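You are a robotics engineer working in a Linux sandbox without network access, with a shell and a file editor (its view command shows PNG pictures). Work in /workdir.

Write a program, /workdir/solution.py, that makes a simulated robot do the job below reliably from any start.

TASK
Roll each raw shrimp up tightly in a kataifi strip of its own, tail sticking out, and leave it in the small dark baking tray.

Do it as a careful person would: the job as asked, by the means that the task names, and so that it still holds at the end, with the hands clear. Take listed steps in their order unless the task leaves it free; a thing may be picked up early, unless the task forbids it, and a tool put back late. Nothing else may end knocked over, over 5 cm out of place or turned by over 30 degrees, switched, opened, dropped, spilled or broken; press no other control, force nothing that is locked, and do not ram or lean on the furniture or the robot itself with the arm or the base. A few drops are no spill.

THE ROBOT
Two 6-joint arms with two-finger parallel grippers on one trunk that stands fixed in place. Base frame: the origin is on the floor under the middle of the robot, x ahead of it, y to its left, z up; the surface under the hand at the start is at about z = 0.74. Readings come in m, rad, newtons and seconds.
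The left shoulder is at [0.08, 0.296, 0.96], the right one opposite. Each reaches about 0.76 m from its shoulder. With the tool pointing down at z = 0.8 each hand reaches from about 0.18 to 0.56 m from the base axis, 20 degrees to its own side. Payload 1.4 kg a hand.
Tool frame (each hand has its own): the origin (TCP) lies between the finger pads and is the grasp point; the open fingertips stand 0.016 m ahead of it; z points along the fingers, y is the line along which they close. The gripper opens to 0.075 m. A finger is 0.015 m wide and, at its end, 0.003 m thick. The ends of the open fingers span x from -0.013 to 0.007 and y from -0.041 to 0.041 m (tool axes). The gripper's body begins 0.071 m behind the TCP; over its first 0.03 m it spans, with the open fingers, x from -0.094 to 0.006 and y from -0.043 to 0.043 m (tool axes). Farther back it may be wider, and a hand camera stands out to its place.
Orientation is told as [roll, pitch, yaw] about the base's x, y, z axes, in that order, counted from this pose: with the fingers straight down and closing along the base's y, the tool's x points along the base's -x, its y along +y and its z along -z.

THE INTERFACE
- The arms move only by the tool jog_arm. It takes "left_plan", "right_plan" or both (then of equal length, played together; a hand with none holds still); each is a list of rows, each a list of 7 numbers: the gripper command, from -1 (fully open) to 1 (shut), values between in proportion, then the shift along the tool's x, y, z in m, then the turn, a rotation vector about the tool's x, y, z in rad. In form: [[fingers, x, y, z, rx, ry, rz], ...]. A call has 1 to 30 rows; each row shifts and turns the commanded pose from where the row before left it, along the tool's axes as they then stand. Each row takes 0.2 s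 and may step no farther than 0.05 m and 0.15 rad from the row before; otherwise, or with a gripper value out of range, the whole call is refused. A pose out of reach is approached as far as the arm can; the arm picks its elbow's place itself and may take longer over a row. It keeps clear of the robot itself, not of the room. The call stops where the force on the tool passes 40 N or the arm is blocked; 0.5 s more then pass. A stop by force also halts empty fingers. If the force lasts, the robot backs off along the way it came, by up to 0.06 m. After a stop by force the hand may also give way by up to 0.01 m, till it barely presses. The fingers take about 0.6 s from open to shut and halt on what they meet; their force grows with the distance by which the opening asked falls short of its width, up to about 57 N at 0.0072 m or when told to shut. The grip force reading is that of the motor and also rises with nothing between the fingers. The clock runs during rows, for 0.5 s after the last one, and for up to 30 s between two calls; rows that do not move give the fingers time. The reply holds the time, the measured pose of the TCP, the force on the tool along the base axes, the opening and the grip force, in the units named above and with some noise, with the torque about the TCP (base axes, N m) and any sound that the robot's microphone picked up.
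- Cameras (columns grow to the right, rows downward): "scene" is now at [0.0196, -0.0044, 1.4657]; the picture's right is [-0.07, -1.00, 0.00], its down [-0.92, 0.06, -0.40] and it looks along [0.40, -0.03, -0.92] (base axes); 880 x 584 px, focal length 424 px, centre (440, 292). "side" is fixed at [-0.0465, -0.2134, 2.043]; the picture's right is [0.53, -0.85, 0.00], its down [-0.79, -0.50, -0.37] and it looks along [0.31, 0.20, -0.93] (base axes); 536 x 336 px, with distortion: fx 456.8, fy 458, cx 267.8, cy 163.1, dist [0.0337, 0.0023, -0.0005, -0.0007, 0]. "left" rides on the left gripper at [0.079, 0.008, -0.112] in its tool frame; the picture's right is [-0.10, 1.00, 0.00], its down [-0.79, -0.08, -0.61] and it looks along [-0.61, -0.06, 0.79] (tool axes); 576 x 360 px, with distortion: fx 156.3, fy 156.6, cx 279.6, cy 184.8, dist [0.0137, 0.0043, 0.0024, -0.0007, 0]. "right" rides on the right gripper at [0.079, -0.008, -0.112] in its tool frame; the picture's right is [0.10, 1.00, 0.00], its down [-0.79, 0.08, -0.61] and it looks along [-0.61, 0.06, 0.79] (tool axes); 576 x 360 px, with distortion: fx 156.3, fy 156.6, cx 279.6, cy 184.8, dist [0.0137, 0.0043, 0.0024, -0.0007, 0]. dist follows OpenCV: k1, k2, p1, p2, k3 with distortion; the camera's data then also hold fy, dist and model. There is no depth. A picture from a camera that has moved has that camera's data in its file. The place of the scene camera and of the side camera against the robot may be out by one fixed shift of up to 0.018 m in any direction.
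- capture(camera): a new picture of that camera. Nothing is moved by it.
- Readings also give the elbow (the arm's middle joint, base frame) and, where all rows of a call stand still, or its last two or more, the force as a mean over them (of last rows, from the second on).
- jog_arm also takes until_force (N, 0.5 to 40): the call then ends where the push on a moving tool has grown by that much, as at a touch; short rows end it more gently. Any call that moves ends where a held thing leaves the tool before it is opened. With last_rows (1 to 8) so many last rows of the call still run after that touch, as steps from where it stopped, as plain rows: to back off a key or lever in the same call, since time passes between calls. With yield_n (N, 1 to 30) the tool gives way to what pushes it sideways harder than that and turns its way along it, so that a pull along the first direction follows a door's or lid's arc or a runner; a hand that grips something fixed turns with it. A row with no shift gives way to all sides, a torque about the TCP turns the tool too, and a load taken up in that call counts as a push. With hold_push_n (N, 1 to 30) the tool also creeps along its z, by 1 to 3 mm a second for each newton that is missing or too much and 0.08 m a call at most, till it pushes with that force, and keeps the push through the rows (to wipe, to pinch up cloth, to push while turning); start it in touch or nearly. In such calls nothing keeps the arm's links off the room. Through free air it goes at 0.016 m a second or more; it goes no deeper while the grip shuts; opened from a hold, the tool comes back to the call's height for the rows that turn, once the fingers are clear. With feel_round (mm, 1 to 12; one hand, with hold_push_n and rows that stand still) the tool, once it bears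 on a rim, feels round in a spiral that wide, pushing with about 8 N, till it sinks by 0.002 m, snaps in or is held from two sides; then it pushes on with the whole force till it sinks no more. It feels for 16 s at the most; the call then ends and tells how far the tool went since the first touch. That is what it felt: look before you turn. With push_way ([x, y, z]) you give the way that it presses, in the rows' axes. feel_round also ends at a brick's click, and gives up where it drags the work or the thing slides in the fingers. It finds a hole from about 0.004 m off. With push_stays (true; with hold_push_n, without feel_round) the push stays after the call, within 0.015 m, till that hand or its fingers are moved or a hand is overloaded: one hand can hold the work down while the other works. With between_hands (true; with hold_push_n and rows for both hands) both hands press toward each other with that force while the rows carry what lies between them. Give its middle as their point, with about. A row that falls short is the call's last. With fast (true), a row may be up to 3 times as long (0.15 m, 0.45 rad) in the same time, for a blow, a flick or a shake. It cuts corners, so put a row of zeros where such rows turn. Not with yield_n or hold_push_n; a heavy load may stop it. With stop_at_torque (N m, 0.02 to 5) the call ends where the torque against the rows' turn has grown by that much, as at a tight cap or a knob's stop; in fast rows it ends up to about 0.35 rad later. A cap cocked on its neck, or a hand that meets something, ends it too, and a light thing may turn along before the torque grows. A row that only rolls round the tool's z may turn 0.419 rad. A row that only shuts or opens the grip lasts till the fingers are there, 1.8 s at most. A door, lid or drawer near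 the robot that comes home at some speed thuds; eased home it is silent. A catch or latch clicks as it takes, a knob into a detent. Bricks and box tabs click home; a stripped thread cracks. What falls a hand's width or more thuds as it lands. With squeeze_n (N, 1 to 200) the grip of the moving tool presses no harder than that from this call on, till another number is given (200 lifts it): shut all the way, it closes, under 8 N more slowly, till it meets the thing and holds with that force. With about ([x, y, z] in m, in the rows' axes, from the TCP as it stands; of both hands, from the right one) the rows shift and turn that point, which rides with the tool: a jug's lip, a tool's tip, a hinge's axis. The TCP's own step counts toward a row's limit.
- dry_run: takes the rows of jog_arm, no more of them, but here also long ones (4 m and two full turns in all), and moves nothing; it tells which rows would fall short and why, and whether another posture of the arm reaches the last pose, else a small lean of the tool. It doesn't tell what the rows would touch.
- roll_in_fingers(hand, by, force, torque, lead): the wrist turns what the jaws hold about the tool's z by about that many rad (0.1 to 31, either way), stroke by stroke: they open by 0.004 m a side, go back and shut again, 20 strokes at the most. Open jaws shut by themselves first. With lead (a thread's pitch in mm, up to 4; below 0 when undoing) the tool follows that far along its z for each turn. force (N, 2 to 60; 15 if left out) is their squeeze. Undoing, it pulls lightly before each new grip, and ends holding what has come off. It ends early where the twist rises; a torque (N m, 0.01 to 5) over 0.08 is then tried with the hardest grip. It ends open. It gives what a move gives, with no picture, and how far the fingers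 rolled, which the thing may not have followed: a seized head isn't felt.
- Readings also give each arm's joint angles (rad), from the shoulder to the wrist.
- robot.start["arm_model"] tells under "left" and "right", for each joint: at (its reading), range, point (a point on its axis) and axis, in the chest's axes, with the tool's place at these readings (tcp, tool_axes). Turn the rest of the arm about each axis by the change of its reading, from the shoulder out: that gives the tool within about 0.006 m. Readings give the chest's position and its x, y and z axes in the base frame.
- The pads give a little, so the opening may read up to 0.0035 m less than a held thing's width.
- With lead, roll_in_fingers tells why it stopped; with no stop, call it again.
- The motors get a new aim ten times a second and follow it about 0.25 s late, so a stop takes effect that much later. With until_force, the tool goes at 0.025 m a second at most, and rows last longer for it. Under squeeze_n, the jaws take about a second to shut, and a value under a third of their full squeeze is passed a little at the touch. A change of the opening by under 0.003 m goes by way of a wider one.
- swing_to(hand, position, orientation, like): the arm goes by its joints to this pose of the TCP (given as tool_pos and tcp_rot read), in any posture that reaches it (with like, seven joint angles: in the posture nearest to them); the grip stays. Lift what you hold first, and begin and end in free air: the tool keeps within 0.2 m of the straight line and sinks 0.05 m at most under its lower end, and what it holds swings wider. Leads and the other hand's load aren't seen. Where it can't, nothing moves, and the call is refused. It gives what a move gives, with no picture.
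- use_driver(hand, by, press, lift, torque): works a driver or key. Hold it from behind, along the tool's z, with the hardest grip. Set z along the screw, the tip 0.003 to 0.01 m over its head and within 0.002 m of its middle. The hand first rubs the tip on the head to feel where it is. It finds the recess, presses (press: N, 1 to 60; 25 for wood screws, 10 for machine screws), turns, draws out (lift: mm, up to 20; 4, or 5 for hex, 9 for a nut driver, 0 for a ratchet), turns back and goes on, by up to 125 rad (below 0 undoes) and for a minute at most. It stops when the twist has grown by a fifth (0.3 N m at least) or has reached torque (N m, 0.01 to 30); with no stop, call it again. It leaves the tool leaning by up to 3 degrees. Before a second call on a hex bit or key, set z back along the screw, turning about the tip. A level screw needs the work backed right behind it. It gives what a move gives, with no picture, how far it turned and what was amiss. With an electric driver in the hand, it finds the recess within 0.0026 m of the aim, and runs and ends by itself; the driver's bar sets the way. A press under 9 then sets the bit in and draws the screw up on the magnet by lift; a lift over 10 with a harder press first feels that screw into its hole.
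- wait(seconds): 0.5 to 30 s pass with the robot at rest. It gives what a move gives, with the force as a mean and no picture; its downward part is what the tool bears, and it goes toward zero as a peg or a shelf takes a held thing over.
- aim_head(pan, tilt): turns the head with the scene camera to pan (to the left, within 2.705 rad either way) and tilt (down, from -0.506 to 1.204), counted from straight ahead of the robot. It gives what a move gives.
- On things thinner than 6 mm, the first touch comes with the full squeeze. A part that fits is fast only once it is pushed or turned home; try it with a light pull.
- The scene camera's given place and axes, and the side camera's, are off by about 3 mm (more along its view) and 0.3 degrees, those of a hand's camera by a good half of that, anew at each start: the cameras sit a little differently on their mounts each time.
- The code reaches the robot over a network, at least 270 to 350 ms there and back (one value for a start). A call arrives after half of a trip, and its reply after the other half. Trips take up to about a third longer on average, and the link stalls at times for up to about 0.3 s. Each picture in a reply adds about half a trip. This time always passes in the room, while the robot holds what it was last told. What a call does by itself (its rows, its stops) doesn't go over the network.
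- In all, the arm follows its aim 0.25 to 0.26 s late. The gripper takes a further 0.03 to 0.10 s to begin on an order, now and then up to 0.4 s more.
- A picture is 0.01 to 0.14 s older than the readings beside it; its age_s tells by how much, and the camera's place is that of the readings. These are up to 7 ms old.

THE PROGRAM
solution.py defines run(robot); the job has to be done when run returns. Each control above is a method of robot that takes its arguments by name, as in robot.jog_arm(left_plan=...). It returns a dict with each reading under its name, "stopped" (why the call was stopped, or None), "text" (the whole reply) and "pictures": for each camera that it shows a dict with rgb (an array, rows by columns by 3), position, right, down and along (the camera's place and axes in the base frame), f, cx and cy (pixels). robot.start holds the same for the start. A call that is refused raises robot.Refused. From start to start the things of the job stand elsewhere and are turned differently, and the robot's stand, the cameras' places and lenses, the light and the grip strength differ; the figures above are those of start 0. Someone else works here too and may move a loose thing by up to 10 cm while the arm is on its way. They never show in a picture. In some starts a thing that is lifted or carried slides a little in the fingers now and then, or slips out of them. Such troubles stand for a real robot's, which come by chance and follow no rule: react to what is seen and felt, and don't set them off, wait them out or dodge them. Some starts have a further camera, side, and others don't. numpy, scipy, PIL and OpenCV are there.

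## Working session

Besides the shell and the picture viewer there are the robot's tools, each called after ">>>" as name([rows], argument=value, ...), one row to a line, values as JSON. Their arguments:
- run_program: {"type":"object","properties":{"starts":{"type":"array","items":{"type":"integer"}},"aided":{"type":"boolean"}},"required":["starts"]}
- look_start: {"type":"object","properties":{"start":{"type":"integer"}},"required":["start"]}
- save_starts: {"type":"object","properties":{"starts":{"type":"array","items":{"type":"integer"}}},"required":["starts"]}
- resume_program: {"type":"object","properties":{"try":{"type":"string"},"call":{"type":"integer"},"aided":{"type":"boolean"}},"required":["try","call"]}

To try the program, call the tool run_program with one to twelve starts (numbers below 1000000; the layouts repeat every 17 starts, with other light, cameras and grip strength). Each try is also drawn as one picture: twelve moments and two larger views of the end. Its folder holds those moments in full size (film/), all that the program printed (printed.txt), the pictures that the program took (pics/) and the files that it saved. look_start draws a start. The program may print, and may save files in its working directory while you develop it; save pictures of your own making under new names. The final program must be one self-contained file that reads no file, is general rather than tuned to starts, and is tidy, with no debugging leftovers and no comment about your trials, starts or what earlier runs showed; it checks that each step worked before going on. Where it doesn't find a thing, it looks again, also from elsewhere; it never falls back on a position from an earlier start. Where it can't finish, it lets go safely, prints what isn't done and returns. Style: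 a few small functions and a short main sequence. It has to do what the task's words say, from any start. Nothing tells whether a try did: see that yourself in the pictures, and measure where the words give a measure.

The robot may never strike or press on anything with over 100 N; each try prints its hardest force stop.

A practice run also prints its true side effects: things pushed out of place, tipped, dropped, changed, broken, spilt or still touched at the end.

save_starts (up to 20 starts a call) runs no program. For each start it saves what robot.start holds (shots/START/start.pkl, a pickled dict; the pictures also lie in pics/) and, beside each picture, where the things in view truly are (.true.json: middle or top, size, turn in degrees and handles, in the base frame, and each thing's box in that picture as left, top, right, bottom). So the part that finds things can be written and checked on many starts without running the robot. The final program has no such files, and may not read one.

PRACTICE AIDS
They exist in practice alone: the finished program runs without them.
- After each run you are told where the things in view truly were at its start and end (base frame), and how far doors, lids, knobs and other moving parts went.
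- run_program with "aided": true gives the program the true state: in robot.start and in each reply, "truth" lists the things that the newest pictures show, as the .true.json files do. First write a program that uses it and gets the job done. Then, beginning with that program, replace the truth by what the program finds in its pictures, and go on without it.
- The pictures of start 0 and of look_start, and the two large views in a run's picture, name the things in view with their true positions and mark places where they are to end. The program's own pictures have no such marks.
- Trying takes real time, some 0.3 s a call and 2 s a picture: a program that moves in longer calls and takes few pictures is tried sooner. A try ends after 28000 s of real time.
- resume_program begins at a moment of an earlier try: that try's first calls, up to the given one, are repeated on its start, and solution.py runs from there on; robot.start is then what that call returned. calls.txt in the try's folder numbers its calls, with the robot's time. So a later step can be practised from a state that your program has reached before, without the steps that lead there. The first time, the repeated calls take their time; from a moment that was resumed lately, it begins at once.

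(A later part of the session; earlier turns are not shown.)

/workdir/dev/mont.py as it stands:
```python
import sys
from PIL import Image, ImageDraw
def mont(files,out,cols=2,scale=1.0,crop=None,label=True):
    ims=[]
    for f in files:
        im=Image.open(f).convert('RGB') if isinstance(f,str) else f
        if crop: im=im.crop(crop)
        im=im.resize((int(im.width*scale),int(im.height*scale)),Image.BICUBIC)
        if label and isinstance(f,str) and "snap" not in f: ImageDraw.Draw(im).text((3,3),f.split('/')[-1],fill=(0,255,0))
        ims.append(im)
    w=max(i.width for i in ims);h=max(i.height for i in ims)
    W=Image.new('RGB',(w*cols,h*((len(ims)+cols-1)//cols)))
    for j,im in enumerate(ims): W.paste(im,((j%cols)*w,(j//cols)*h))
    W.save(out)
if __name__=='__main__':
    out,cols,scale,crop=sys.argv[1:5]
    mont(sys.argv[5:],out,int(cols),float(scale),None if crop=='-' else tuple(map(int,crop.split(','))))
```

>>> run_program(starts=[17,21,22,25,27,20,18,19,23,24,28,29], aided=true)

```text
start 17: the program ran to its end; ended at 299 s after 158 calls; force stops 0; side effects: none; picture: runs/037_start17/film.png
truly, at the start (base frame, m): small dark baking tray top [0.34, -0.235, 0.744], turned -90.0 degrees; buttered kataifi strip middle [0.333, 0.093, 0.763], its own corners [[0.219, 0.114, 0.761], [0.218, 0.074, 0.761], [0.449, 0.074, 0.763], [0.449, 0.109, 0.763]], 100% lying open; buttered kataifi strip middle [0.331, -0.037, 0.763], its own corners [[0.216, -0.017, 0.761], [0.217, -0.054, 0.761], [0.445, -0.058, 0.763], [0.448, -0.019, 0.763]], 100% lying open; straightened raw shrimp middle [0.297, 0.328, 0.755], turned -34.0 degrees; straightened raw shrimp middle [0.473, 0.328, 0.75], turned -76.0 degrees; pastry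 board middle [0.363, 0.027, 0.751], turned -91.0 degrees; blue shrimp dish middle [0.289, 0.304, 0.746], turned -83.0 degrees; small dark baking tray middle [0.34, -0.235, 0.747], turned -90.0 degrees; recipe leaflet middle [0.612, 0.05, 0.873], turned -89.0 degrees
truly, at the end (base frame, m): small dark baking tray top [0.34, -0.235, 0.744], turned -90.0 degrees; buttered kataifi strip middle [0.333, 0.093, 0.763], its own corners [[0.218, 0.114, 0.761], [0.218, 0.074, 0.761], [0.449, 0.074, 0.763], [0.449, 0.109, 0.763]], 100% lying open; buttered kataifi strip middle [0.273, -0.037, 0.769], its own corners [[0.214, -0.015, 0.746], [0.215, -0.052, 0.747], [0.284, -0.067, 0.77], [0.288, -0.028, 0.776]], 54% lying open; straightened raw shrimp middle [0.28, -0.013, 0.775], turned -103.0 degrees; straightened raw shrimp middle [0.473, 0.328, 0.75], turned -76.0 degrees; blue shrimp dish middle [0.289, 0.304, 0.746], turned -83.0 degrees; small dark baking tray middle [0.34, -0.235, 0.747], turned -90.0 degrees; sealed dough carton middle [0.6, -0.328, 0.765], turned -94.0 degrees; pastry board middle [0.363, 0.027, 0.751], turned -91.0 degrees
Not done: the folded shrimp cannot be lifted

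start 21: the program ran to its end; ended at 279 s after 144 calls; force stops 0; side effects: none; picture: runs/037_start21/film.png
truly, at the start (base frame, m): small dark baking tray top [0.39, -0.285, 0.744], turned -90.0 degrees; buttered kataifi strip middle [0.345, 0.072, 0.763], its own corners [[0.231, 0.097, 0.761], [0.229, 0.057, 0.761], [0.459, 0.049, 0.763], [0.461, 0.085, 0.763]], 100% lying open; buttered kataifi strip middle [0.338, -0.058, 0.763], its own corners [[0.224, -0.033, 0.761], [0.224, -0.07, 0.761], [0.451, -0.082, 0.763], [0.455, -0.043, 0.763]], 100% lying open; straightened raw shrimp middle [0.513, 0.231, 0.75], turned 90.0 degrees; straightened raw shrimp middle [0.391, 0.283, 0.755], turned -66.0 degrees; pastry board middle [0.372, 0.005, 0.751], turned -93.0 degrees; small dark baking tray middle [0.39, -0.285, 0.747], turned -90.0 degrees; blue shrimp dish middle [0.383, 0.312, 0.746], turned -96.0 degrees; recipe leaflet middle [0.655, 0.033, 0.873], turned -91.0 degrees
truly, at the end (base frame, m): small dark baking tray top [0.39, -0.285, 0.744], turned -90.0 degrees; buttered kataifi strip middle [0.345, 0.072, 0.763], its own corners [[0.231, 0.097, 0.761], [0.229, 0.057, 0.761], [0.459, 0.049, 0.763], [0.461, 0.085, 0.763]], 100% lying open; buttered kataifi strip middle [0.333, -0.058, 0.764], its own corners [[0.224, -0.033, 0.761], [0.224, -0.071, 0.761], [0.388, -0.079, 0.766], [0.396, -0.044, 0.773]], 94% lying open; straightened raw shrimp middle [0.365, -0.032, 0.774], turned -107.0 degrees; straightened raw shrimp middle [0.391, 0.283, 0.755], turned -66.0 degrees; blue shrimp dish middle [0.383, 0.312, 0.746], turned -96.0 degrees; small dark baking tray middle [0.39, -0.285, 0.747], turned -90.0 degrees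; sealed dough carton middle [0.65, -0.378, 0.765], turned -94.0 degrees; pastry board middle [0.372, 0.005, 0.751], turned -93.0 degrees
Not done: the folded shrimp cannot be lifted

start 22: the program ran to its end; ended at 295 s after 161 calls; force stops 0; side effects: none; picture: runs/037_start22/film.png
truly, at the start (base frame, m): small dark baking tray top [0.44, -0.335, 0.744], turned -90.0 degrees; buttered kataifi strip middle [0.381, 0.023, 0.763], its own corners [[0.271, 0.061, 0.761], [0.264, 0.022, 0.761], [0.492, -0.013, 0.763], [0.498, 0.023, 0.763]], 100% lying open; buttered kataifi strip middle [0.36, -0.105, 0.763], its own corners [[0.249, -0.067, 0.761], [0.245, -0.104, 0.761], [0.469, -0.142, 0.763], [0.477, -0.104, 0.763]], 100% lying open; straightened raw shrimp middle [0.41, 0.221, 0.755], turned -42.0 degrees; straightened raw shrimp middle [0.53, 0.255, 0.75], turned 73.0 degrees; blue shrimp dish middle [0.367, 0.244, 0.746], turned -90.0 degrees; pastry board middle [0.401, -0.046, 0.751], turned -100.0 degrees; small dark baking tray middle [0.44, -0.335, 0.747], turned -90.0 degrees; recipe leaflet middle [0.713, 0.026, 0.873], turned -89.0 degrees
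truly, at the end (base frame, m): small dark baking tray top [0.439, -0.34, 0.744], turned -90.0 degrees; buttered kataifi strip middle [0.381, 0.023, 0.763], its own corners [[0.271, 0.061, 0.761], [0.264, 0.022, 0.761], [0.492, -0.013, 0.763], [0.498, 0.023, 0.763]], 100% lying open; buttered kataifi strip middle [0.36, -0.105, 0.763], its own corners [[0.249, -0.068, 0.761], [0.245, -0.104, 0.761], [0.467, -0.143, 0.763], [0.477, -0.105, 0.763]], 100% lying open; straightened raw shrimp middle [0.41, 0.221, 0.755], turned -42.0 degrees; straightened raw shrimp middle [0.408, -0.136, 0.775], turned 80.0 degrees; blue shrimp dish middle [0.367, 0.244, 0.746], turned -90.0 degrees; small dark baking tray middle [0.439, -0.34, 0.747], turned -90.0 degrees; pastry board middle [0.401, -0.046, 0.751], turned -100.0 degrees
Not done: the folded shrimp cannot be lifted

start 25: the program ran to its end; ended at 304 s after 156 calls; force stops 0; side effects: none; picture: runs/037_start25/film.png
truly, at the start (base frame, m): small dark baking tray top [0.39, -0.335, 0.744], turned -90.0 degrees; buttered kataifi strip middle [0.368, -0.009, 0.763], its own corners [[0.252, 0.006, 0.761], [0.253, -0.034, 0.761], [0.484, -0.023, 0.763], [0.483, 0.013, 0.763]], 100% lying open; buttered kataifi strip middle [0.372, -0.139, 0.763], its own corners [[0.256, -0.125, 0.761], [0.259, -0.162, 0.761], [0.487, -0.154, 0.763], [0.487, -0.115, 0.763]], 100% lying open; straightened raw shrimp middle [0.335, 0.216, 0.755], turned 37.0 degrees; straightened raw shrimp middle [0.461, 0.174, 0.75], turned -122.0 degrees; blue shrimp dish middle [0.314, 0.199, 0.746], turned -84.0 degrees; pastry board middle [0.401, -0.073, 0.751], turned -88.0 degrees; small dark baking tray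 middle [0.39, -0.335, 0.747], turned -90.0 degrees; recipe leaflet middle [0.656, -0.032, 0.873], turned -88.0 degrees
truly, at the end (base frame, m): small dark baking tray top [0.39, -0.34, 0.744], turned -90.0 degrees; buttered kataifi strip middle [0.368, -0.01, 0.763], its own corners [[0.252, 0.006, 0.761], [0.253, -0.034, 0.761], [0.484, -0.023, 0.763], [0.483, 0.013, 0.763]], 100% lying open; buttered kataifi strip middle [0.362, -0.216, 0.763], its own corners [[0.405, -0.187, 0.763], [0.37, -0.201, 0.763], [0.321, -0.183, 0.78], [0.359, -0.187, 0.777]], 63% lying open; straightened raw shrimp middle [0.335, 0.216, 0.755], turned 37.0 degrees; straightened raw shrimp middle [0.332, -0.239, 0.75], turned -1.0 degrees; small dark baking tray middle [0.39, -0.34, 0.747], turned -90.0 degrees; blue shrimp dish middle [0.314, 0.199, 0.746], turned -84.0 degrees; sealed dough carton middle [0.65, -0.428, 0.765], turned -94.0 degrees; pastry board middle [0.401, -0.073, 0.751], turned -88.0 degrees
Not done: the folded shrimp slipped out of the fingers

start 27: the program ran to its end; ended at 335 s after 167 calls; force stops 0; side effects: none; picture: runs/037_start27/film.png
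truly, at the start (base frame, m): small dark baking tray top [0.39, -0.335, 0.744], turned -90.0 degrees; buttered kataifi strip middle [0.318, 0.009, 0.763], its own corners [[0.201, 0.02, 0.761], [0.204, -0.02, 0.761], [0.434, -0.001, 0.763], [0.432, 0.035, 0.763]], 100% lying open; buttered kataifi strip middle [0.326, -0.121, 0.763], its own corners [[0.21, -0.11, 0.761], [0.214, -0.147, 0.761], [0.441, -0.132, 0.763], [0.441, -0.093, 0.763]], 100% lying open; straightened raw shrimp middle [0.255, 0.18, 0.75], turned -62.0 degrees; straightened raw shrimp middle [0.569, 0.24, 0.75], turned -107.0 degrees; blue shrimp dish middle [0.39, 0.22, 0.746], turned -90.0 degrees; pastry board middle [0.353, -0.054, 0.751], turned -86.0 degrees; small dark baking tray middle [0.39, -0.335, 0.747], turned -90.0 degrees; recipe leaflet middle [0.617, -0.04, 0.873], turned -91.0 degrees
truly, at the end (base frame, m): small dark baking tray top [0.39, -0.338, 0.744], turned -90.0 degrees; buttered kataifi strip middle [0.318, 0.009, 0.763], its own corners [[0.201, 0.02, 0.761], [0.204, -0.02, 0.761], [0.434, -0.001, 0.763], [0.432, 0.035, 0.763]], 100% lying open; buttered kataifi strip middle [0.36, -0.398, 0.76], its own corners [[0.389, -0.376, 0.745], [0.353, -0.383, 0.745], [0.331, -0.411, 0.751], [0.367, -0.408, 0.758]], 26% lying open; straightened raw shrimp middle [0.332, -0.4, 0.763], turned 9.0 degrees; straightened raw shrimp middle [0.569, 0.24, 0.75], turned -107.0 degrees; small dark baking tray middle [0.39, -0.338, 0.747], turned -90.0 degrees; blue shrimp dish middle [0.39, 0.22, 0.746], turned -90.0 degrees; pastry board middle [0.353, -0.054, 0.751], turned -86.0 degrees; sealed dough carton middle [0.65, -0.428, 0.765], turned -94.0 degrees

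start 20: the program ran to its end; ended at 271 s after 143 calls; force stops 0; side effects: none; picture: runs/037_start20/film.png
truly, at the start (base frame, m): small dark baking tray top [0.39, -0.235, 0.744], turned -90.0 degrees; buttered kataifi strip middle [0.331, 0.101, 0.763], its own corners [[0.218, 0.131, 0.761], [0.214, 0.091, 0.761], [0.445, 0.074, 0.763], [0.448, 0.109, 0.763]], 100% lying open; buttered kataifi strip middle [0.319, -0.028, 0.763], its own corners [[0.206, 0.001, 0.761], [0.204, -0.036, 0.761], [0.431, -0.057, 0.763], [0.437, -0.018, 0.763]], 100% lying open; straightened raw shrimp middle [0.261, 0.316, 0.755], turned 139.0 degrees; straightened raw shrimp middle [0.376, 0.314, 0.755], turned 96.0 degrees; pastry board middle [0.356, 0.033, 0.751], turned -95.0 degrees; blue shrimp dish middle [0.304, 0.334, 0.746], turned -88.0 degrees; small dark baking tray middle [0.39, -0.235, 0.747], turned -90.0 degrees; recipe leaflet middle [0.666, 0.046, 0.873], turned -91.0 degrees
truly, at the end (base frame, m): small dark baking tray top [0.39, -0.235, 0.744], turned -90.0 degrees; buttered kataifi strip middle [0.331, 0.101, 0.763], its own corners [[0.218, 0.131, 0.761], [0.214, 0.091, 0.761], [0.444, 0.074, 0.763], [0.448, 0.109, 0.763]], 100% lying open; buttered kataifi strip middle [0.292, -0.026, 0.766], its own corners [[0.204, 0.002, 0.759], [0.202, -0.035, 0.759], [0.311, -0.036, 0.796], [0.293, -0.006, 0.779]], 73% lying open; straightened raw shrimp middle [0.306, -0.055, 0.775], turned 120.0 degrees; straightened raw shrimp middle [0.376, 0.314, 0.755], turned 96.0 degrees; blue shrimp dish middle [0.304, 0.334, 0.746], turned -88.0 degrees; small dark baking tray middle [0.39, -0.235, 0.747], turned -90.0 degrees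; pastry board middle [0.356, 0.034, 0.751], turned -95.0 degrees; sealed dough carton middle [0.65, -0.328, 0.765], turned -94.0 degrees
Not done: the folded shrimp cannot be lifted

start 18: the program ran to its end; ended at 342 s after 175 calls; force stops 0; side effects: none; picture: runs/037_start18/film.png
truly, at the start (base frame, m): small dark baking tray top [0.49, -0.285, 0.744], turned -90.0 degrees; buttered kataifi strip middle [0.483, 0.05, 0.763], its own corners [[0.368, 0.068, 0.761], [0.368, 0.028, 0.761], [0.599, 0.034, 0.763], [0.598, 0.07, 0.763]], 100% lying open; buttered kataifi strip middle [0.484, -0.08, 0.763], its own corners [[0.368, -0.062, 0.761], [0.371, -0.099, 0.761], [0.598, -0.097, 0.763], [0.6, -0.058, 0.763]], 100% lying open; straightened raw shrimp middle [0.324, 0.179, 0.75], turned -88.0 degrees; straightened raw shrimp middle [0.537, 0.289, 0.755], turned -134.0 degrees; pastry board middle [0.515, -0.015, 0.751], turned -89.0 degrees; blue shrimp dish middle [0.536, 0.257, 0.746], turned -112.0 degrees; small dark baking tray middle [0.49, -0.285, 0.747], turned -90.0 degrees
truly, at the end (base frame, m): small dark baking tray top [0.489, -0.287, 0.744], turned -90.0 degrees; buttered kataifi strip middle [0.483, 0.05, 0.763], its own corners [[0.368, 0.068, 0.761], [0.368, 0.028, 0.761], [0.599, 0.034, 0.763], [0.598, 0.07, 0.763]], 100% lying open; buttered kataifi strip middle [0.488, -0.079, 0.764], its own corners [[0.429, -0.064, 0.766], [0.42, -0.091, 0.777], [0.598, -0.097, 0.763], [0.6, -0.058, 0.763]], 95% lying open; straightened raw shrimp middle [0.467, -0.107, 0.772], turned 84.0 degrees; straightened raw shrimp middle [0.537, 0.289, 0.755], turned -134.0 degrees; small dark baking tray middle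 [0.489, -0.287, 0.747], turned -90.0 degrees; blue shrimp dish middle [0.536, 0.257, 0.746], turned -112.0 degrees
Not done: the folded shrimp cannot be lifted

start 19: the program ran to its end; ended at 389 s after 204 calls; force stops 0; side effects: none; picture: runs/037_start19/film.png
truly, at the start (base frame, m): small dark baking tray top [0.49, -0.385, 0.744], turned -90.0 degrees; buttered kataifi strip middle [0.463, -0.051, 0.763], its own corners [[0.349, -0.026, 0.761], [0.347, -0.066, 0.761], [0.577, -0.074, 0.763], [0.579, -0.038, 0.763]], 100% lying open; buttered kataifi strip middle [0.457, -0.181, 0.763], its own corners [[0.342, -0.156, 0.761], [0.342, -0.194, 0.761], [0.569, -0.205, 0.763], [0.573, -0.166, 0.763]], 100% lying open; straightened raw shrimp middle [0.664, 0.167, 0.75], turned -136.0 degrees; straightened raw shrimp middle [0.418, 0.185, 0.755], turned 17.0 degrees; blue shrimp dish middle [0.434, 0.151, 0.746], turned -98.0 degrees; pastry board middle [0.491, -0.117, 0.751], turned -93.0 degrees; small dark baking tray middle [0.49, -0.385, 0.747], turned -90.0 degrees; recipe leaflet middle [0.76, -0.115, 0.873], turned -88.0 degrees
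truly, at the end (base frame, m): small dark baking tray top [0.49, -0.385, 0.744], turned -90.0 degrees; buttered kataifi strip middle [0.463, -0.051, 0.763], its own corners [[0.349, -0.026, 0.761], [0.347, -0.066, 0.761], [0.577, -0.073, 0.763], [0.579, -0.038, 0.763]], 100% lying open; buttered kataifi strip middle [0.483, -0.182, 0.768], its own corners [[0.47, -0.164, 0.766], [0.459, -0.199, 0.766], [0.568, -0.203, 0.763], [0.573, -0.165, 0.763]], 74% lying open; straightened raw shrimp middle [0.664, 0.167, 0.75], turned -136.0 degrees; straightened raw shrimp middle [0.451, -0.205, 0.772], turned 86.0 degrees; blue shrimp dish middle [0.434, 0.151, 0.746], turned -98.0 degrees; small dark baking tray middle [0.49, -0.385, 0.747], turned -90.0 degrees
Not done: the folded shrimp cannot be lifted

start 23: the program ran to its end; ended at 381 s after 197 calls; force stops 0; side effects: none; picture: runs/037_start23/film.png
truly, at the start (base frame, m): small dark baking tray top [0.44, -0.335, 0.744], turned -90.0 degrees; buttered kataifi strip middle [0.383, -0.012, 0.763], its own corners [[0.268, 0.004, 0.761], [0.269, -0.036, 0.761], [0.499, -0.025, 0.763], [0.498, 0.011, 0.763]], 100% lying open; buttered kataifi strip middle [0.388, -0.141, 0.763], its own corners [[0.271, -0.127, 0.761], [0.275, -0.164, 0.761], [0.502, -0.156, 0.763], [0.503, -0.117, 0.763]], 100% lying open; straightened raw shrimp middle [0.428, 0.214, 0.755], turned 86.0 degrees; straightened raw shrimp middle [0.466, 0.187, 0.755], turned -100.0 degrees; pastry board middle [0.417, -0.076, 0.751], turned -88.0 degrees; blue shrimp dish middle [0.402, 0.21, 0.746], turned -97.0 degrees; small dark baking tray middle [0.44, -0.335, 0.747], turned -90.0 degrees; recipe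 leaflet middle [0.697, 0.074, 0.873], turned -87.0 degrees
truly, at the end (base frame, m): small dark baking tray top [0.439, -0.337, 0.744], turned -90.0 degrees; buttered kataifi strip middle [0.383, -0.012, 0.763], its own corners [[0.267, 0.004, 0.761], [0.269, -0.036, 0.761], [0.499, -0.025, 0.763], [0.498, 0.011, 0.763]], 100% lying open; buttered kataifi strip middle [0.395, -0.14, 0.765], its own corners [[0.341, -0.119, 0.774], [0.333, -0.152, 0.775], [0.502, -0.156, 0.763], [0.503, -0.117, 0.763]], 87% lying open; straightened raw shrimp middle [0.384, -0.169, 0.772], turned 86.0 degrees; straightened raw shrimp middle [0.469, 0.187, 0.756], turned -97.0 degrees; blue shrimp dish middle [0.4, 0.211, 0.746], turned -97.0 degrees; small dark baking tray middle [0.439, -0.337, 0.747], turned -90.0 degrees; pastry board middle [0.416, -0.076, 0.751], turned -88.0 degrees
Not done: the folded shrimp cannot be lifted

start 24: the program ran to its end; ended at 299 s after 151 calls; force stops 0; side effects: none; picture: runs/037_start24/film.png
truly, at the start (base frame, m): small dark baking tray top [0.49, -0.385, 0.744], turned -90.0 degrees; buttered kataifi strip middle [0.439, -0.016, 0.763], its own corners [[0.325, 0.013, 0.761], [0.322, -0.027, 0.761], [0.552, -0.042, 0.763], [0.555, -0.006, 0.763]], 100% lying open; buttered kataifi strip middle [0.428, -0.145, 0.763], its own corners [[0.314, -0.117, 0.761], [0.314, -0.154, 0.761], [0.54, -0.172, 0.763], [0.545, -0.134, 0.763]], 100% lying open; straightened raw shrimp middle [0.498, 0.246, 0.756], turned -158.0 degrees; straightened raw shrimp middle [0.368, 0.177, 0.75], turned 135.0 degrees; pastry board middle [0.464, -0.083, 0.751], turned -95.0 degrees; blue shrimp dish middle [0.529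, 0.192, 0.746], turned -85.0 degrees; small dark baking tray middle [0.49, -0.385, 0.747], turned -90.0 degrees
truly, at the end (base frame, m): small dark baking tray top [0.489, -0.387, 0.744], turned -90.0 degrees; buttered kataifi strip middle [0.439, -0.016, 0.763], its own corners [[0.325, 0.013, 0.761], [0.322, -0.027, 0.761], [0.552, -0.042, 0.763], [0.555, -0.006, 0.763]], 100% lying open; buttered kataifi strip middle [0.437, -0.144, 0.765], its own corners [[0.384, -0.115, 0.772], [0.372, -0.148, 0.776], [0.54, -0.172, 0.763], [0.546, -0.134, 0.763]], 90% lying open; straightened raw shrimp middle [0.498, 0.246, 0.756], turned -158.0 degrees; straightened raw shrimp middle [0.394, -0.119, 0.774], turned -78.0 degrees; small dark baking tray middle [0.489, -0.387, 0.747], turned -90.0 degrees; blue shrimp dish middle [0.529, 0.192, 0.746], turned -85.0 degrees
Not done: the folded shrimp cannot be lifted

start 28: the program ran to its end; ended at 281 s after 150 calls; force stops 0; side effects: none; picture: runs/037_start28/film.png
truly, at the start (base frame, m): small dark baking tray top [0.44, -0.335, 0.744], turned -90.0 degrees; buttered kataifi strip middle [0.388, -0.001, 0.763], its own corners [[0.272, -0.003, 0.761], [0.279, -0.042, 0.761], [0.505, 0.002, 0.763], [0.499, 0.038, 0.763]], 100% lying open; buttered kataifi strip middle [0.411, -0.129, 0.763], its own corners [[0.294, -0.131, 0.761], [0.303, -0.167, 0.761], [0.526, -0.127, 0.763], [0.522, -0.089, 0.763]], 100% lying open; straightened raw shrimp middle [0.29, 0.175, 0.75], turned -66.0 degrees; straightened raw shrimp middle [0.424, 0.272, 0.755], turned 19.0 degrees; blue shrimp dish middle [0.443, 0.225, 0.746], turned -90.0 degrees; pastry board middle [0.43, -0.06,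 0.751], turned -80.0 degrees; small dark baking tray middle [0.44, -0.335, 0.747], turned -90.0 degrees
truly, at the end (base frame, m): small dark baking tray top [0.44, -0.335, 0.744], turned -90.0 degrees; buttered kataifi strip middle [0.388, -0.001, 0.763], its own corners [[0.271, -0.003, 0.761], [0.279, -0.042, 0.761], [0.505, 0.002, 0.763], [0.499, 0.038, 0.763]], 100% lying open; buttered kataifi strip middle [0.444, -0.122, 0.771], its own corners [[0.402, -0.105, 0.772], [0.408, -0.141, 0.775], [0.525, -0.127, 0.763], [0.52, -0.088, 0.763]], 63% lying open; straightened raw shrimp middle [0.421, -0.149, 0.777], turned 98.0 degrees; straightened raw shrimp middle [0.424, 0.272, 0.755], turned 19.0 degrees; small dark baking tray middle [0.44, -0.335, 0.747], turned -90.0 degrees; blue shrimp dish middle [0.443, 0.225, 0.746], turned -90.0 degrees; pastry board middle [0.43, -0.06, 0.751], turned -80.0 degrees
Not done: the folded shrimp cannot be lifted

start 29: the program ran to its end; ended at 312 s after 156 calls; force stops 0; side effects: none; picture: runs/037_start29/film.png
truly, at the start (base frame, m): small dark baking tray top [0.44, -0.185, 0.744], turned -90.0 degrees; buttered kataifi strip middle [0.413, 0.173, 0.763], its own corners [[0.298, 0.193, 0.761], [0.297, 0.153, 0.761], [0.528, 0.155, 0.763], [0.529, 0.191, 0.763]], 100% lying open; buttered kataifi strip middle [0.412, 0.043, 0.763], its own corners [[0.296, 0.063, 0.761], [0.298, 0.026, 0.761], [0.525, 0.023, 0.763], [0.528, 0.062, 0.763]], 100% lying open; straightened raw shrimp middle [0.524, 0.391, 0.75], turned -124.0 degrees; straightened raw shrimp middle [0.39, 0.378, 0.755], turned -96.0 degrees; blue shrimp dish middle [0.356, 0.381, 0.746], turned -92.0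 degrees; pastry board middle [0.443, 0.108, 0.751], turned -91.0 degrees; small dark baking tray middle [0.44, -0.185, 0.747], turned -90.0 degrees; recipe leaflet middle [0.704, 0.091, 0.873], turned -90.0 degrees
truly, at the end (base frame, m): small dark baking tray top [0.44, -0.181, 0.744], turned -91.0 degrees; buttered kataifi strip middle [0.413, 0.173, 0.763], its own corners [[0.298, 0.193, 0.761], [0.297, 0.153, 0.761], [0.528, 0.155, 0.763], [0.529, 0.191, 0.763]], 100% lying open; buttered kataifi strip middle [0.425, -0.175, 0.753], its own corners [[0.436, -0.159, 0.762], [0.399, -0.164, 0.769], [0.44, -0.232, 0.745], [0.476, -0.216, 0.745]], 51% lying open; straightened raw shrimp middle [0.396, -0.169, 0.759], turned -7.0 degrees; straightened raw shrimp middle [0.39, 0.378, 0.755], turned -96.0 degrees; blue shrimp dish middle [0.356, 0.381, 0.746], turned -92.0 degrees; small dark baking tray middle [0.44, -0.181, 0.747], turned -91.0 degrees; pastry board middle [0.443, 0.108, 0.751], turned -91.0 degrees
Not done: the roll is not to be seen in the tray
```

```bash
cd /workdir/runs; for s in 17 21 22 25 27 18 19 24 29; do echo == $s; grep -vE '^(z|cal|way|tray|pinch floor|  )' 037_start$s/log.txt | cut -c1-95 | sed "s/'rolls': (0,), //; s/, 'cycles.*//" | awk '/^swept/{n++} n<2 || /^(c |over|down|left)/' | head -24; done; python3 ../dev/mont.py /workdir/v/a.png 6 0.85 - 037_start*/snap*.png
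```

```text
== 17
{'flap': 0.064, 'pinch': [-28, -20, -15, -10, -5]
pick left [-33.   0.  10.] floor 0.1 z6.4 w20.6 w20.6
laid [66.  0.] w75 tip68,61 s79,-1,13 y2 a80 r68 o2 L163,2,-1
held right -5 5 over-215 w3 tip9,3 s76,1,13 y2 a81 r67 o2 L163,2,-1
brushed w60 tip117,23 s76,1,13 y2 a81 r64 o2 L163,2,-1
folded w75 tip65,60 s76,1,13 y2 a81 r64 o2 L163,2,-1
NONE roll 10
held right -5 5 over-210 w2 tip11,2 s71,1,13 y2 a88 r57 o3 L163,2,-1
brushed w60 tip122,25 s88,2,12 y0 a313 r9 o7 L145,2,-1
folded w75 tip68,59 s86,2,12 y0 a303 r11 o6 L147,2,-1
carry right [-5.  0. 42. 10.] floor -0.7
swept w31 tip21,16 s36,5,14 y-10 a103 r11 o8 L118,-4,-0
pinched w28 tip22,16 s35,5,14 y-10 a105 r10 o8 L119,-4,-0
STOP right stopped in row 5 (right hand): the held thing left the tool; the commanded pose is n
== 21
{'flap': 0.071, 'pinch': [-28, -20, -15, -10, -5]
pick left [88.  0. 10.] floor -3.0 z7.5 w20.5 w20.5
laid [75.  1.] w74 tip75,63 s72,-2,13 y0 a81 r74 o1 L156,2,-1
held right -5 5 over-216 w3 tip10,3 s72,3,13 y0 a83 r71 o2 L156,2,-1
brushed w60 tip125,24 s71,2,12 y3 a75 r18 o6 L157,3,-1
folded w75 tip73,61 s71,2,12 y3 a75 r18 o6 L157,3,-1
carry right [-5.  0. 42. 10.] floor -0.6
swept w31 tip-1,12 s25,0,14 y-4 a74 r20 o6 L155,3,-0
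pinched w0 tip1,11 s25,0,14 y-4 a69 r15 o4 L155,3,-0
== 22
{'flap': 0.064, 'pinch': [-15, -10, -5]
pick left [73.  0. 10.] floor -6.8 z7.2 w21.3 w21.3
pick right [-3.  0. 10.] floor 1.0 z5.2 w20.5 w20.5
laid [61.  1.] w75 tip63,61 s72,13,13 y0 a79 r62 o-2 L168,-2,-1
held right -5 5 over-216 w2 tip10,3 s73,11,13 y0 a83 r58 o-1 L168,-2,-1
brushed w60 tip112,24 s74,11,13 y0 a79 r62 o-1 L167,-2,-1
folded w74 tip61,60 s74,11,13 y0 a79 r62 o-1 L167,-2,-1
carry right [-5.  0. 42. 15.] floor -0.8
swept w30 tip1,11 s56,6,14 y0 a79 r62 o-1 L167,-2,-0
pinched w0 tip-0,11 s56,6,14 y0 a79 r62 o-1 L167,-2,-0
== 25
{'flap': 0.071, 'pinch': [-15, -10, -5]
pick left [-123.    0.   10.] floor -4.7 z7.0 w20.8 w20.8
pick right [ 5.  0. 10.] floor 1.0 z5.6 w20.5 w20.5
laid [69.  2.] w75 tip71,62 s66,-6,13 y2 a80 r70 o-2 L161,-1,-1
NONE shrimp 10
pick right [95.  0. 10.] floor 1.0 z4.7 w21.1 w21.1
laid [71.  2.] w75 tip74,62 s68,-5,13 y0 a80 r71 o-1 L159,0,-1
STOP right stopped in row 10 (right hand): the held thing left the tool; the commanded pose is 
held right -5 5 over-215 w3 tip9,3 s68,-10,13 y0 a86 r66 o1 L159,0,-1
brushed w60 tip123,26 s77,-11,13 y0 a267 r26 o-8 L150,0,-1
folded w75 tip69,61 s80,-11,13 y0 a273 r27 o-6 L147,1,-1
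carry right [-5.  0. 42. 10.] floor -0.4
swept w31 tip7,13 s6,-5,17 y-3 a289 r24 o-4 L137,2,-1
pinched w26 tip7,12 s5,-4,15 y-2 a276 r22 o-4 L137,1,-1
STOP right stopped in row 13 (right hand): the held thing left the tool; the commanded pose is 
over w0 tip31,23 s194,9,7 y0 a242 r61 o13 L45,-35,20
STUCK the folded shrimp slipped out of the fingers
== 27
{'flap': 0.064, 'pinch': [-28, -20, -15, -10, -5]
pick left [-60.   0.  10.] floor -5.4 z7.3 w20.4 w20.4
pick right [ 7.  0. 10.] floor 1.0 z5.3 w21.2 w21.2
laid [65.  3.] w75 tip65,62 s78,-3,13 y0 a80 r67 o-3 L164,-3,-1
held right -5 5 over-218 w3 tip9,2 s79,-6,13 y0 a82 r61 o-2 L164,-3,-1
brushed w60 tip120,25 s91,-6,12 y-4 a263 r17 o7 L152,-3,-1
folded w75 tip64,60 s92,-6,13 y-3 a266 r16 o7 L151,-3,-1
carry right [-10.   0.  42.  10.] floor -0.5
swept w31 tip12,14 s30,-7,13 y-3 a302 r19 o5 L140,-2,-1
pinched w22 tip12,13 s27,-6,13 y-2 a297 r21 o4 L143,-2,-1
over w24 tip29,26 s38,17,25 y-2 a330 r20 o4 L137,-14,15
down w24 tip13,16 s23,14,16 y0 a306 r14 o5 L141,-10,4
left w60 tip40,39 s19,14,16 y0 a301 r17 o6 L145,-10,4
lean 0
c w-5 s11,-7 l145,-0 r13.5 T g16 z13 a301 L145,1 i-6 o13 y1
c w+0 s14,0 l103,-8 r15.2 T g23 z13 a107 L97,1 i-5 o16 y0
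c w+0 s14,-5 l67,1 r14.8 T g20 z16 a248 L64,1 i-7 o22 y7
c w+1 s20,0 l20,-3 r16.2 T g26 z19 a56 L17,1 i-6 o21 y8
t324
== 18
{'flap': 0.064, 'pinch': [-15, -10, -5]
pick left [-88.   0.  10.] floor -4.4 z6.3 w20.6 w20.6
pick right [ 1.  0. 10.] floor 1.0 z5.5 w20.6 w20.6
laid [74.  4.] w75 tip70,60 s76,-1,13 y1 a79 r72 o-1 L159,-0,1
pick right [94.  0. 10.] floor -1.0 z4.2 w21.3 w21.3
laid [66.  2.] w75 tip64,62 s68,-5,13 y0 a78 r65 o2 L166,2,1
held right -40 5 over18 w4 tip14,10 s68,-13,13 y0 a99 r57 o6 L166,2,1
brushed w60 tip116,26 s70,-13,13 y-1 a85 r64 o6 L165,2,1
folded w75 tip65,60 s70,-13,13 y-1 a85 r64 o6 L165,2,1
NONE roll 15
held right -40 5 over15 w3 tip11,10 s67,-15,13 y-1 a100 r58 o8 L165,2,1
brushed w60 tip118,29 s86,-16,12 y-3 a67 r21 o10 L145,4,1
folded w75 tip65,60 s86,-16,12 y-4 a66 r20 o10 L146,4,1
carry right [-15.   0.  42.  10.] floor -1.5
swept w31 tip2,13 s37,-4,14 y-4 a68 r21 o9 L146,4,3
pinched w2 tip2,12 s37,-4,14 y-4 a68 r21 o10 L146,4,3
== 19
{'flap': 0.071, 'pinch': [-15, -10, -5]
pick left [87. 30.  5.] floor -4.0 z12.4 w0.0 w0.0
pick left [18.  0. 10.] floor -0.2 z5.9 w0.6 w0.6
pick left [43.  0. 10.] floor 0.2 z7.3 w20.7 w20.7
pick right [-3.  0. 10.] floor 1.0 z4.5 w20.7 w20.7
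laid [75. -3.] w75 tip75,61 s69,-2,12 y3 a80 r75 o6 L155,6,1
held right -40 5 over18 w2 tip14,8 s71,-3,12 y3 a91 r71 o6 L155,6,1
brushed w60 tip124,24 s71,-3,12 y3 a80 r75 o5 L155,6,1
folded w75 tip74,59 s71,-3,12 y3 a80 r75 o5 L155,6,1
NONE roll 19
held right -40 5 over17 w2 tip13,8 s70,-3,12 y3 a92 r71 o4 L155,6,1
brushed w60 tip126,25 s70,-3,12 y3 a171 r14 o9 L155,6,1
folded w75 tip75,61 s70,-3,12 y3 a171 r14 o9 L155,6,1
carry right [-15. -20.  42.  10.] floor -0.2
swept w31 tip19,19 s24,-2,13 y-3 a225 r14 o8 L144,-10,1
pinched w16 tip25,21 s23,-2,12 y-2 a223 r15 o8 L144,-9,1
== 24
{'flap': 0.071, 'pinch': [-28, -20, -15, -10, -5]
pick left [-45.   0.  10.] floor -6.8 z5.2 w20.9 w20.9
pick right [-2.  0. 10.] floor 1.0 z5.3 w20.9 w20.9
laid [71.  2.] w74 tip70,62 s64,-4,13 y4 a79 r74 o4 L157,4,1
held right -40 5 over19 w2 tip13,8 s68,-9,13 y4 a93 r67 o3 L157,4,1
brushed w60 tip120,25 s68,-9,13 y4 a57 r17 o5 L157,4,1
folded w75 tip72,59 s68,-9,13 y4 a57 r17 o5 L157,4,1
carry right [-28.   0.  42.  10.] floor 0.5
swept w30 tip0,12 s18,-2,13 y2 a55 r16 o6 L156,-4,1
pinched w0 tip1,11 s19,-2,13 y2 a48 r14 o10 L156,-4,1
== 29
{'flap': 0.071, 'pinch': [-15, -10, -5]
pick left [55.  0. 10.] floor -5.1 z5.8 w20.7 w20.7
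laid [75. -7.] w75 tip75,60 s71,5,13 y2 a79 r76 o6 L155,6,1
held right -40 5 over17 w2 tip11,6 s71,3,13 y3 a89 r72 o7 L156,6,1
brushed w60 tip129,26 s82,5,13 y3 a234 r12 o9 L145,5,1
folded w75 tip75,58 s87,5,12 y2 a251 r14 o9 L139,5,1
carry right [-15.   0.  42.  10.] floor -0.2
swept w31 tip13,19 s21,5,12 y-1 a276 r20 o6 L130,-1,1
pinched w10 tip18,22 s19,5,11 y0 a285 r11 o2 L132,-1,1
over w27 tip31,23 s23,-10,22 y-12 a153 r12 o4 L81,18,3
down w26 tip14,18 s7,-9,19 y-11 a146 r11 o5 L83,17,3
left w60 tip41,39 s7,-10,15 y-13 a136 r15 o6 L81,19,3
c w-6 s12,3 l90,10 r13.5 T g25 z13 a136 L81,1 i4 o38 y14
```

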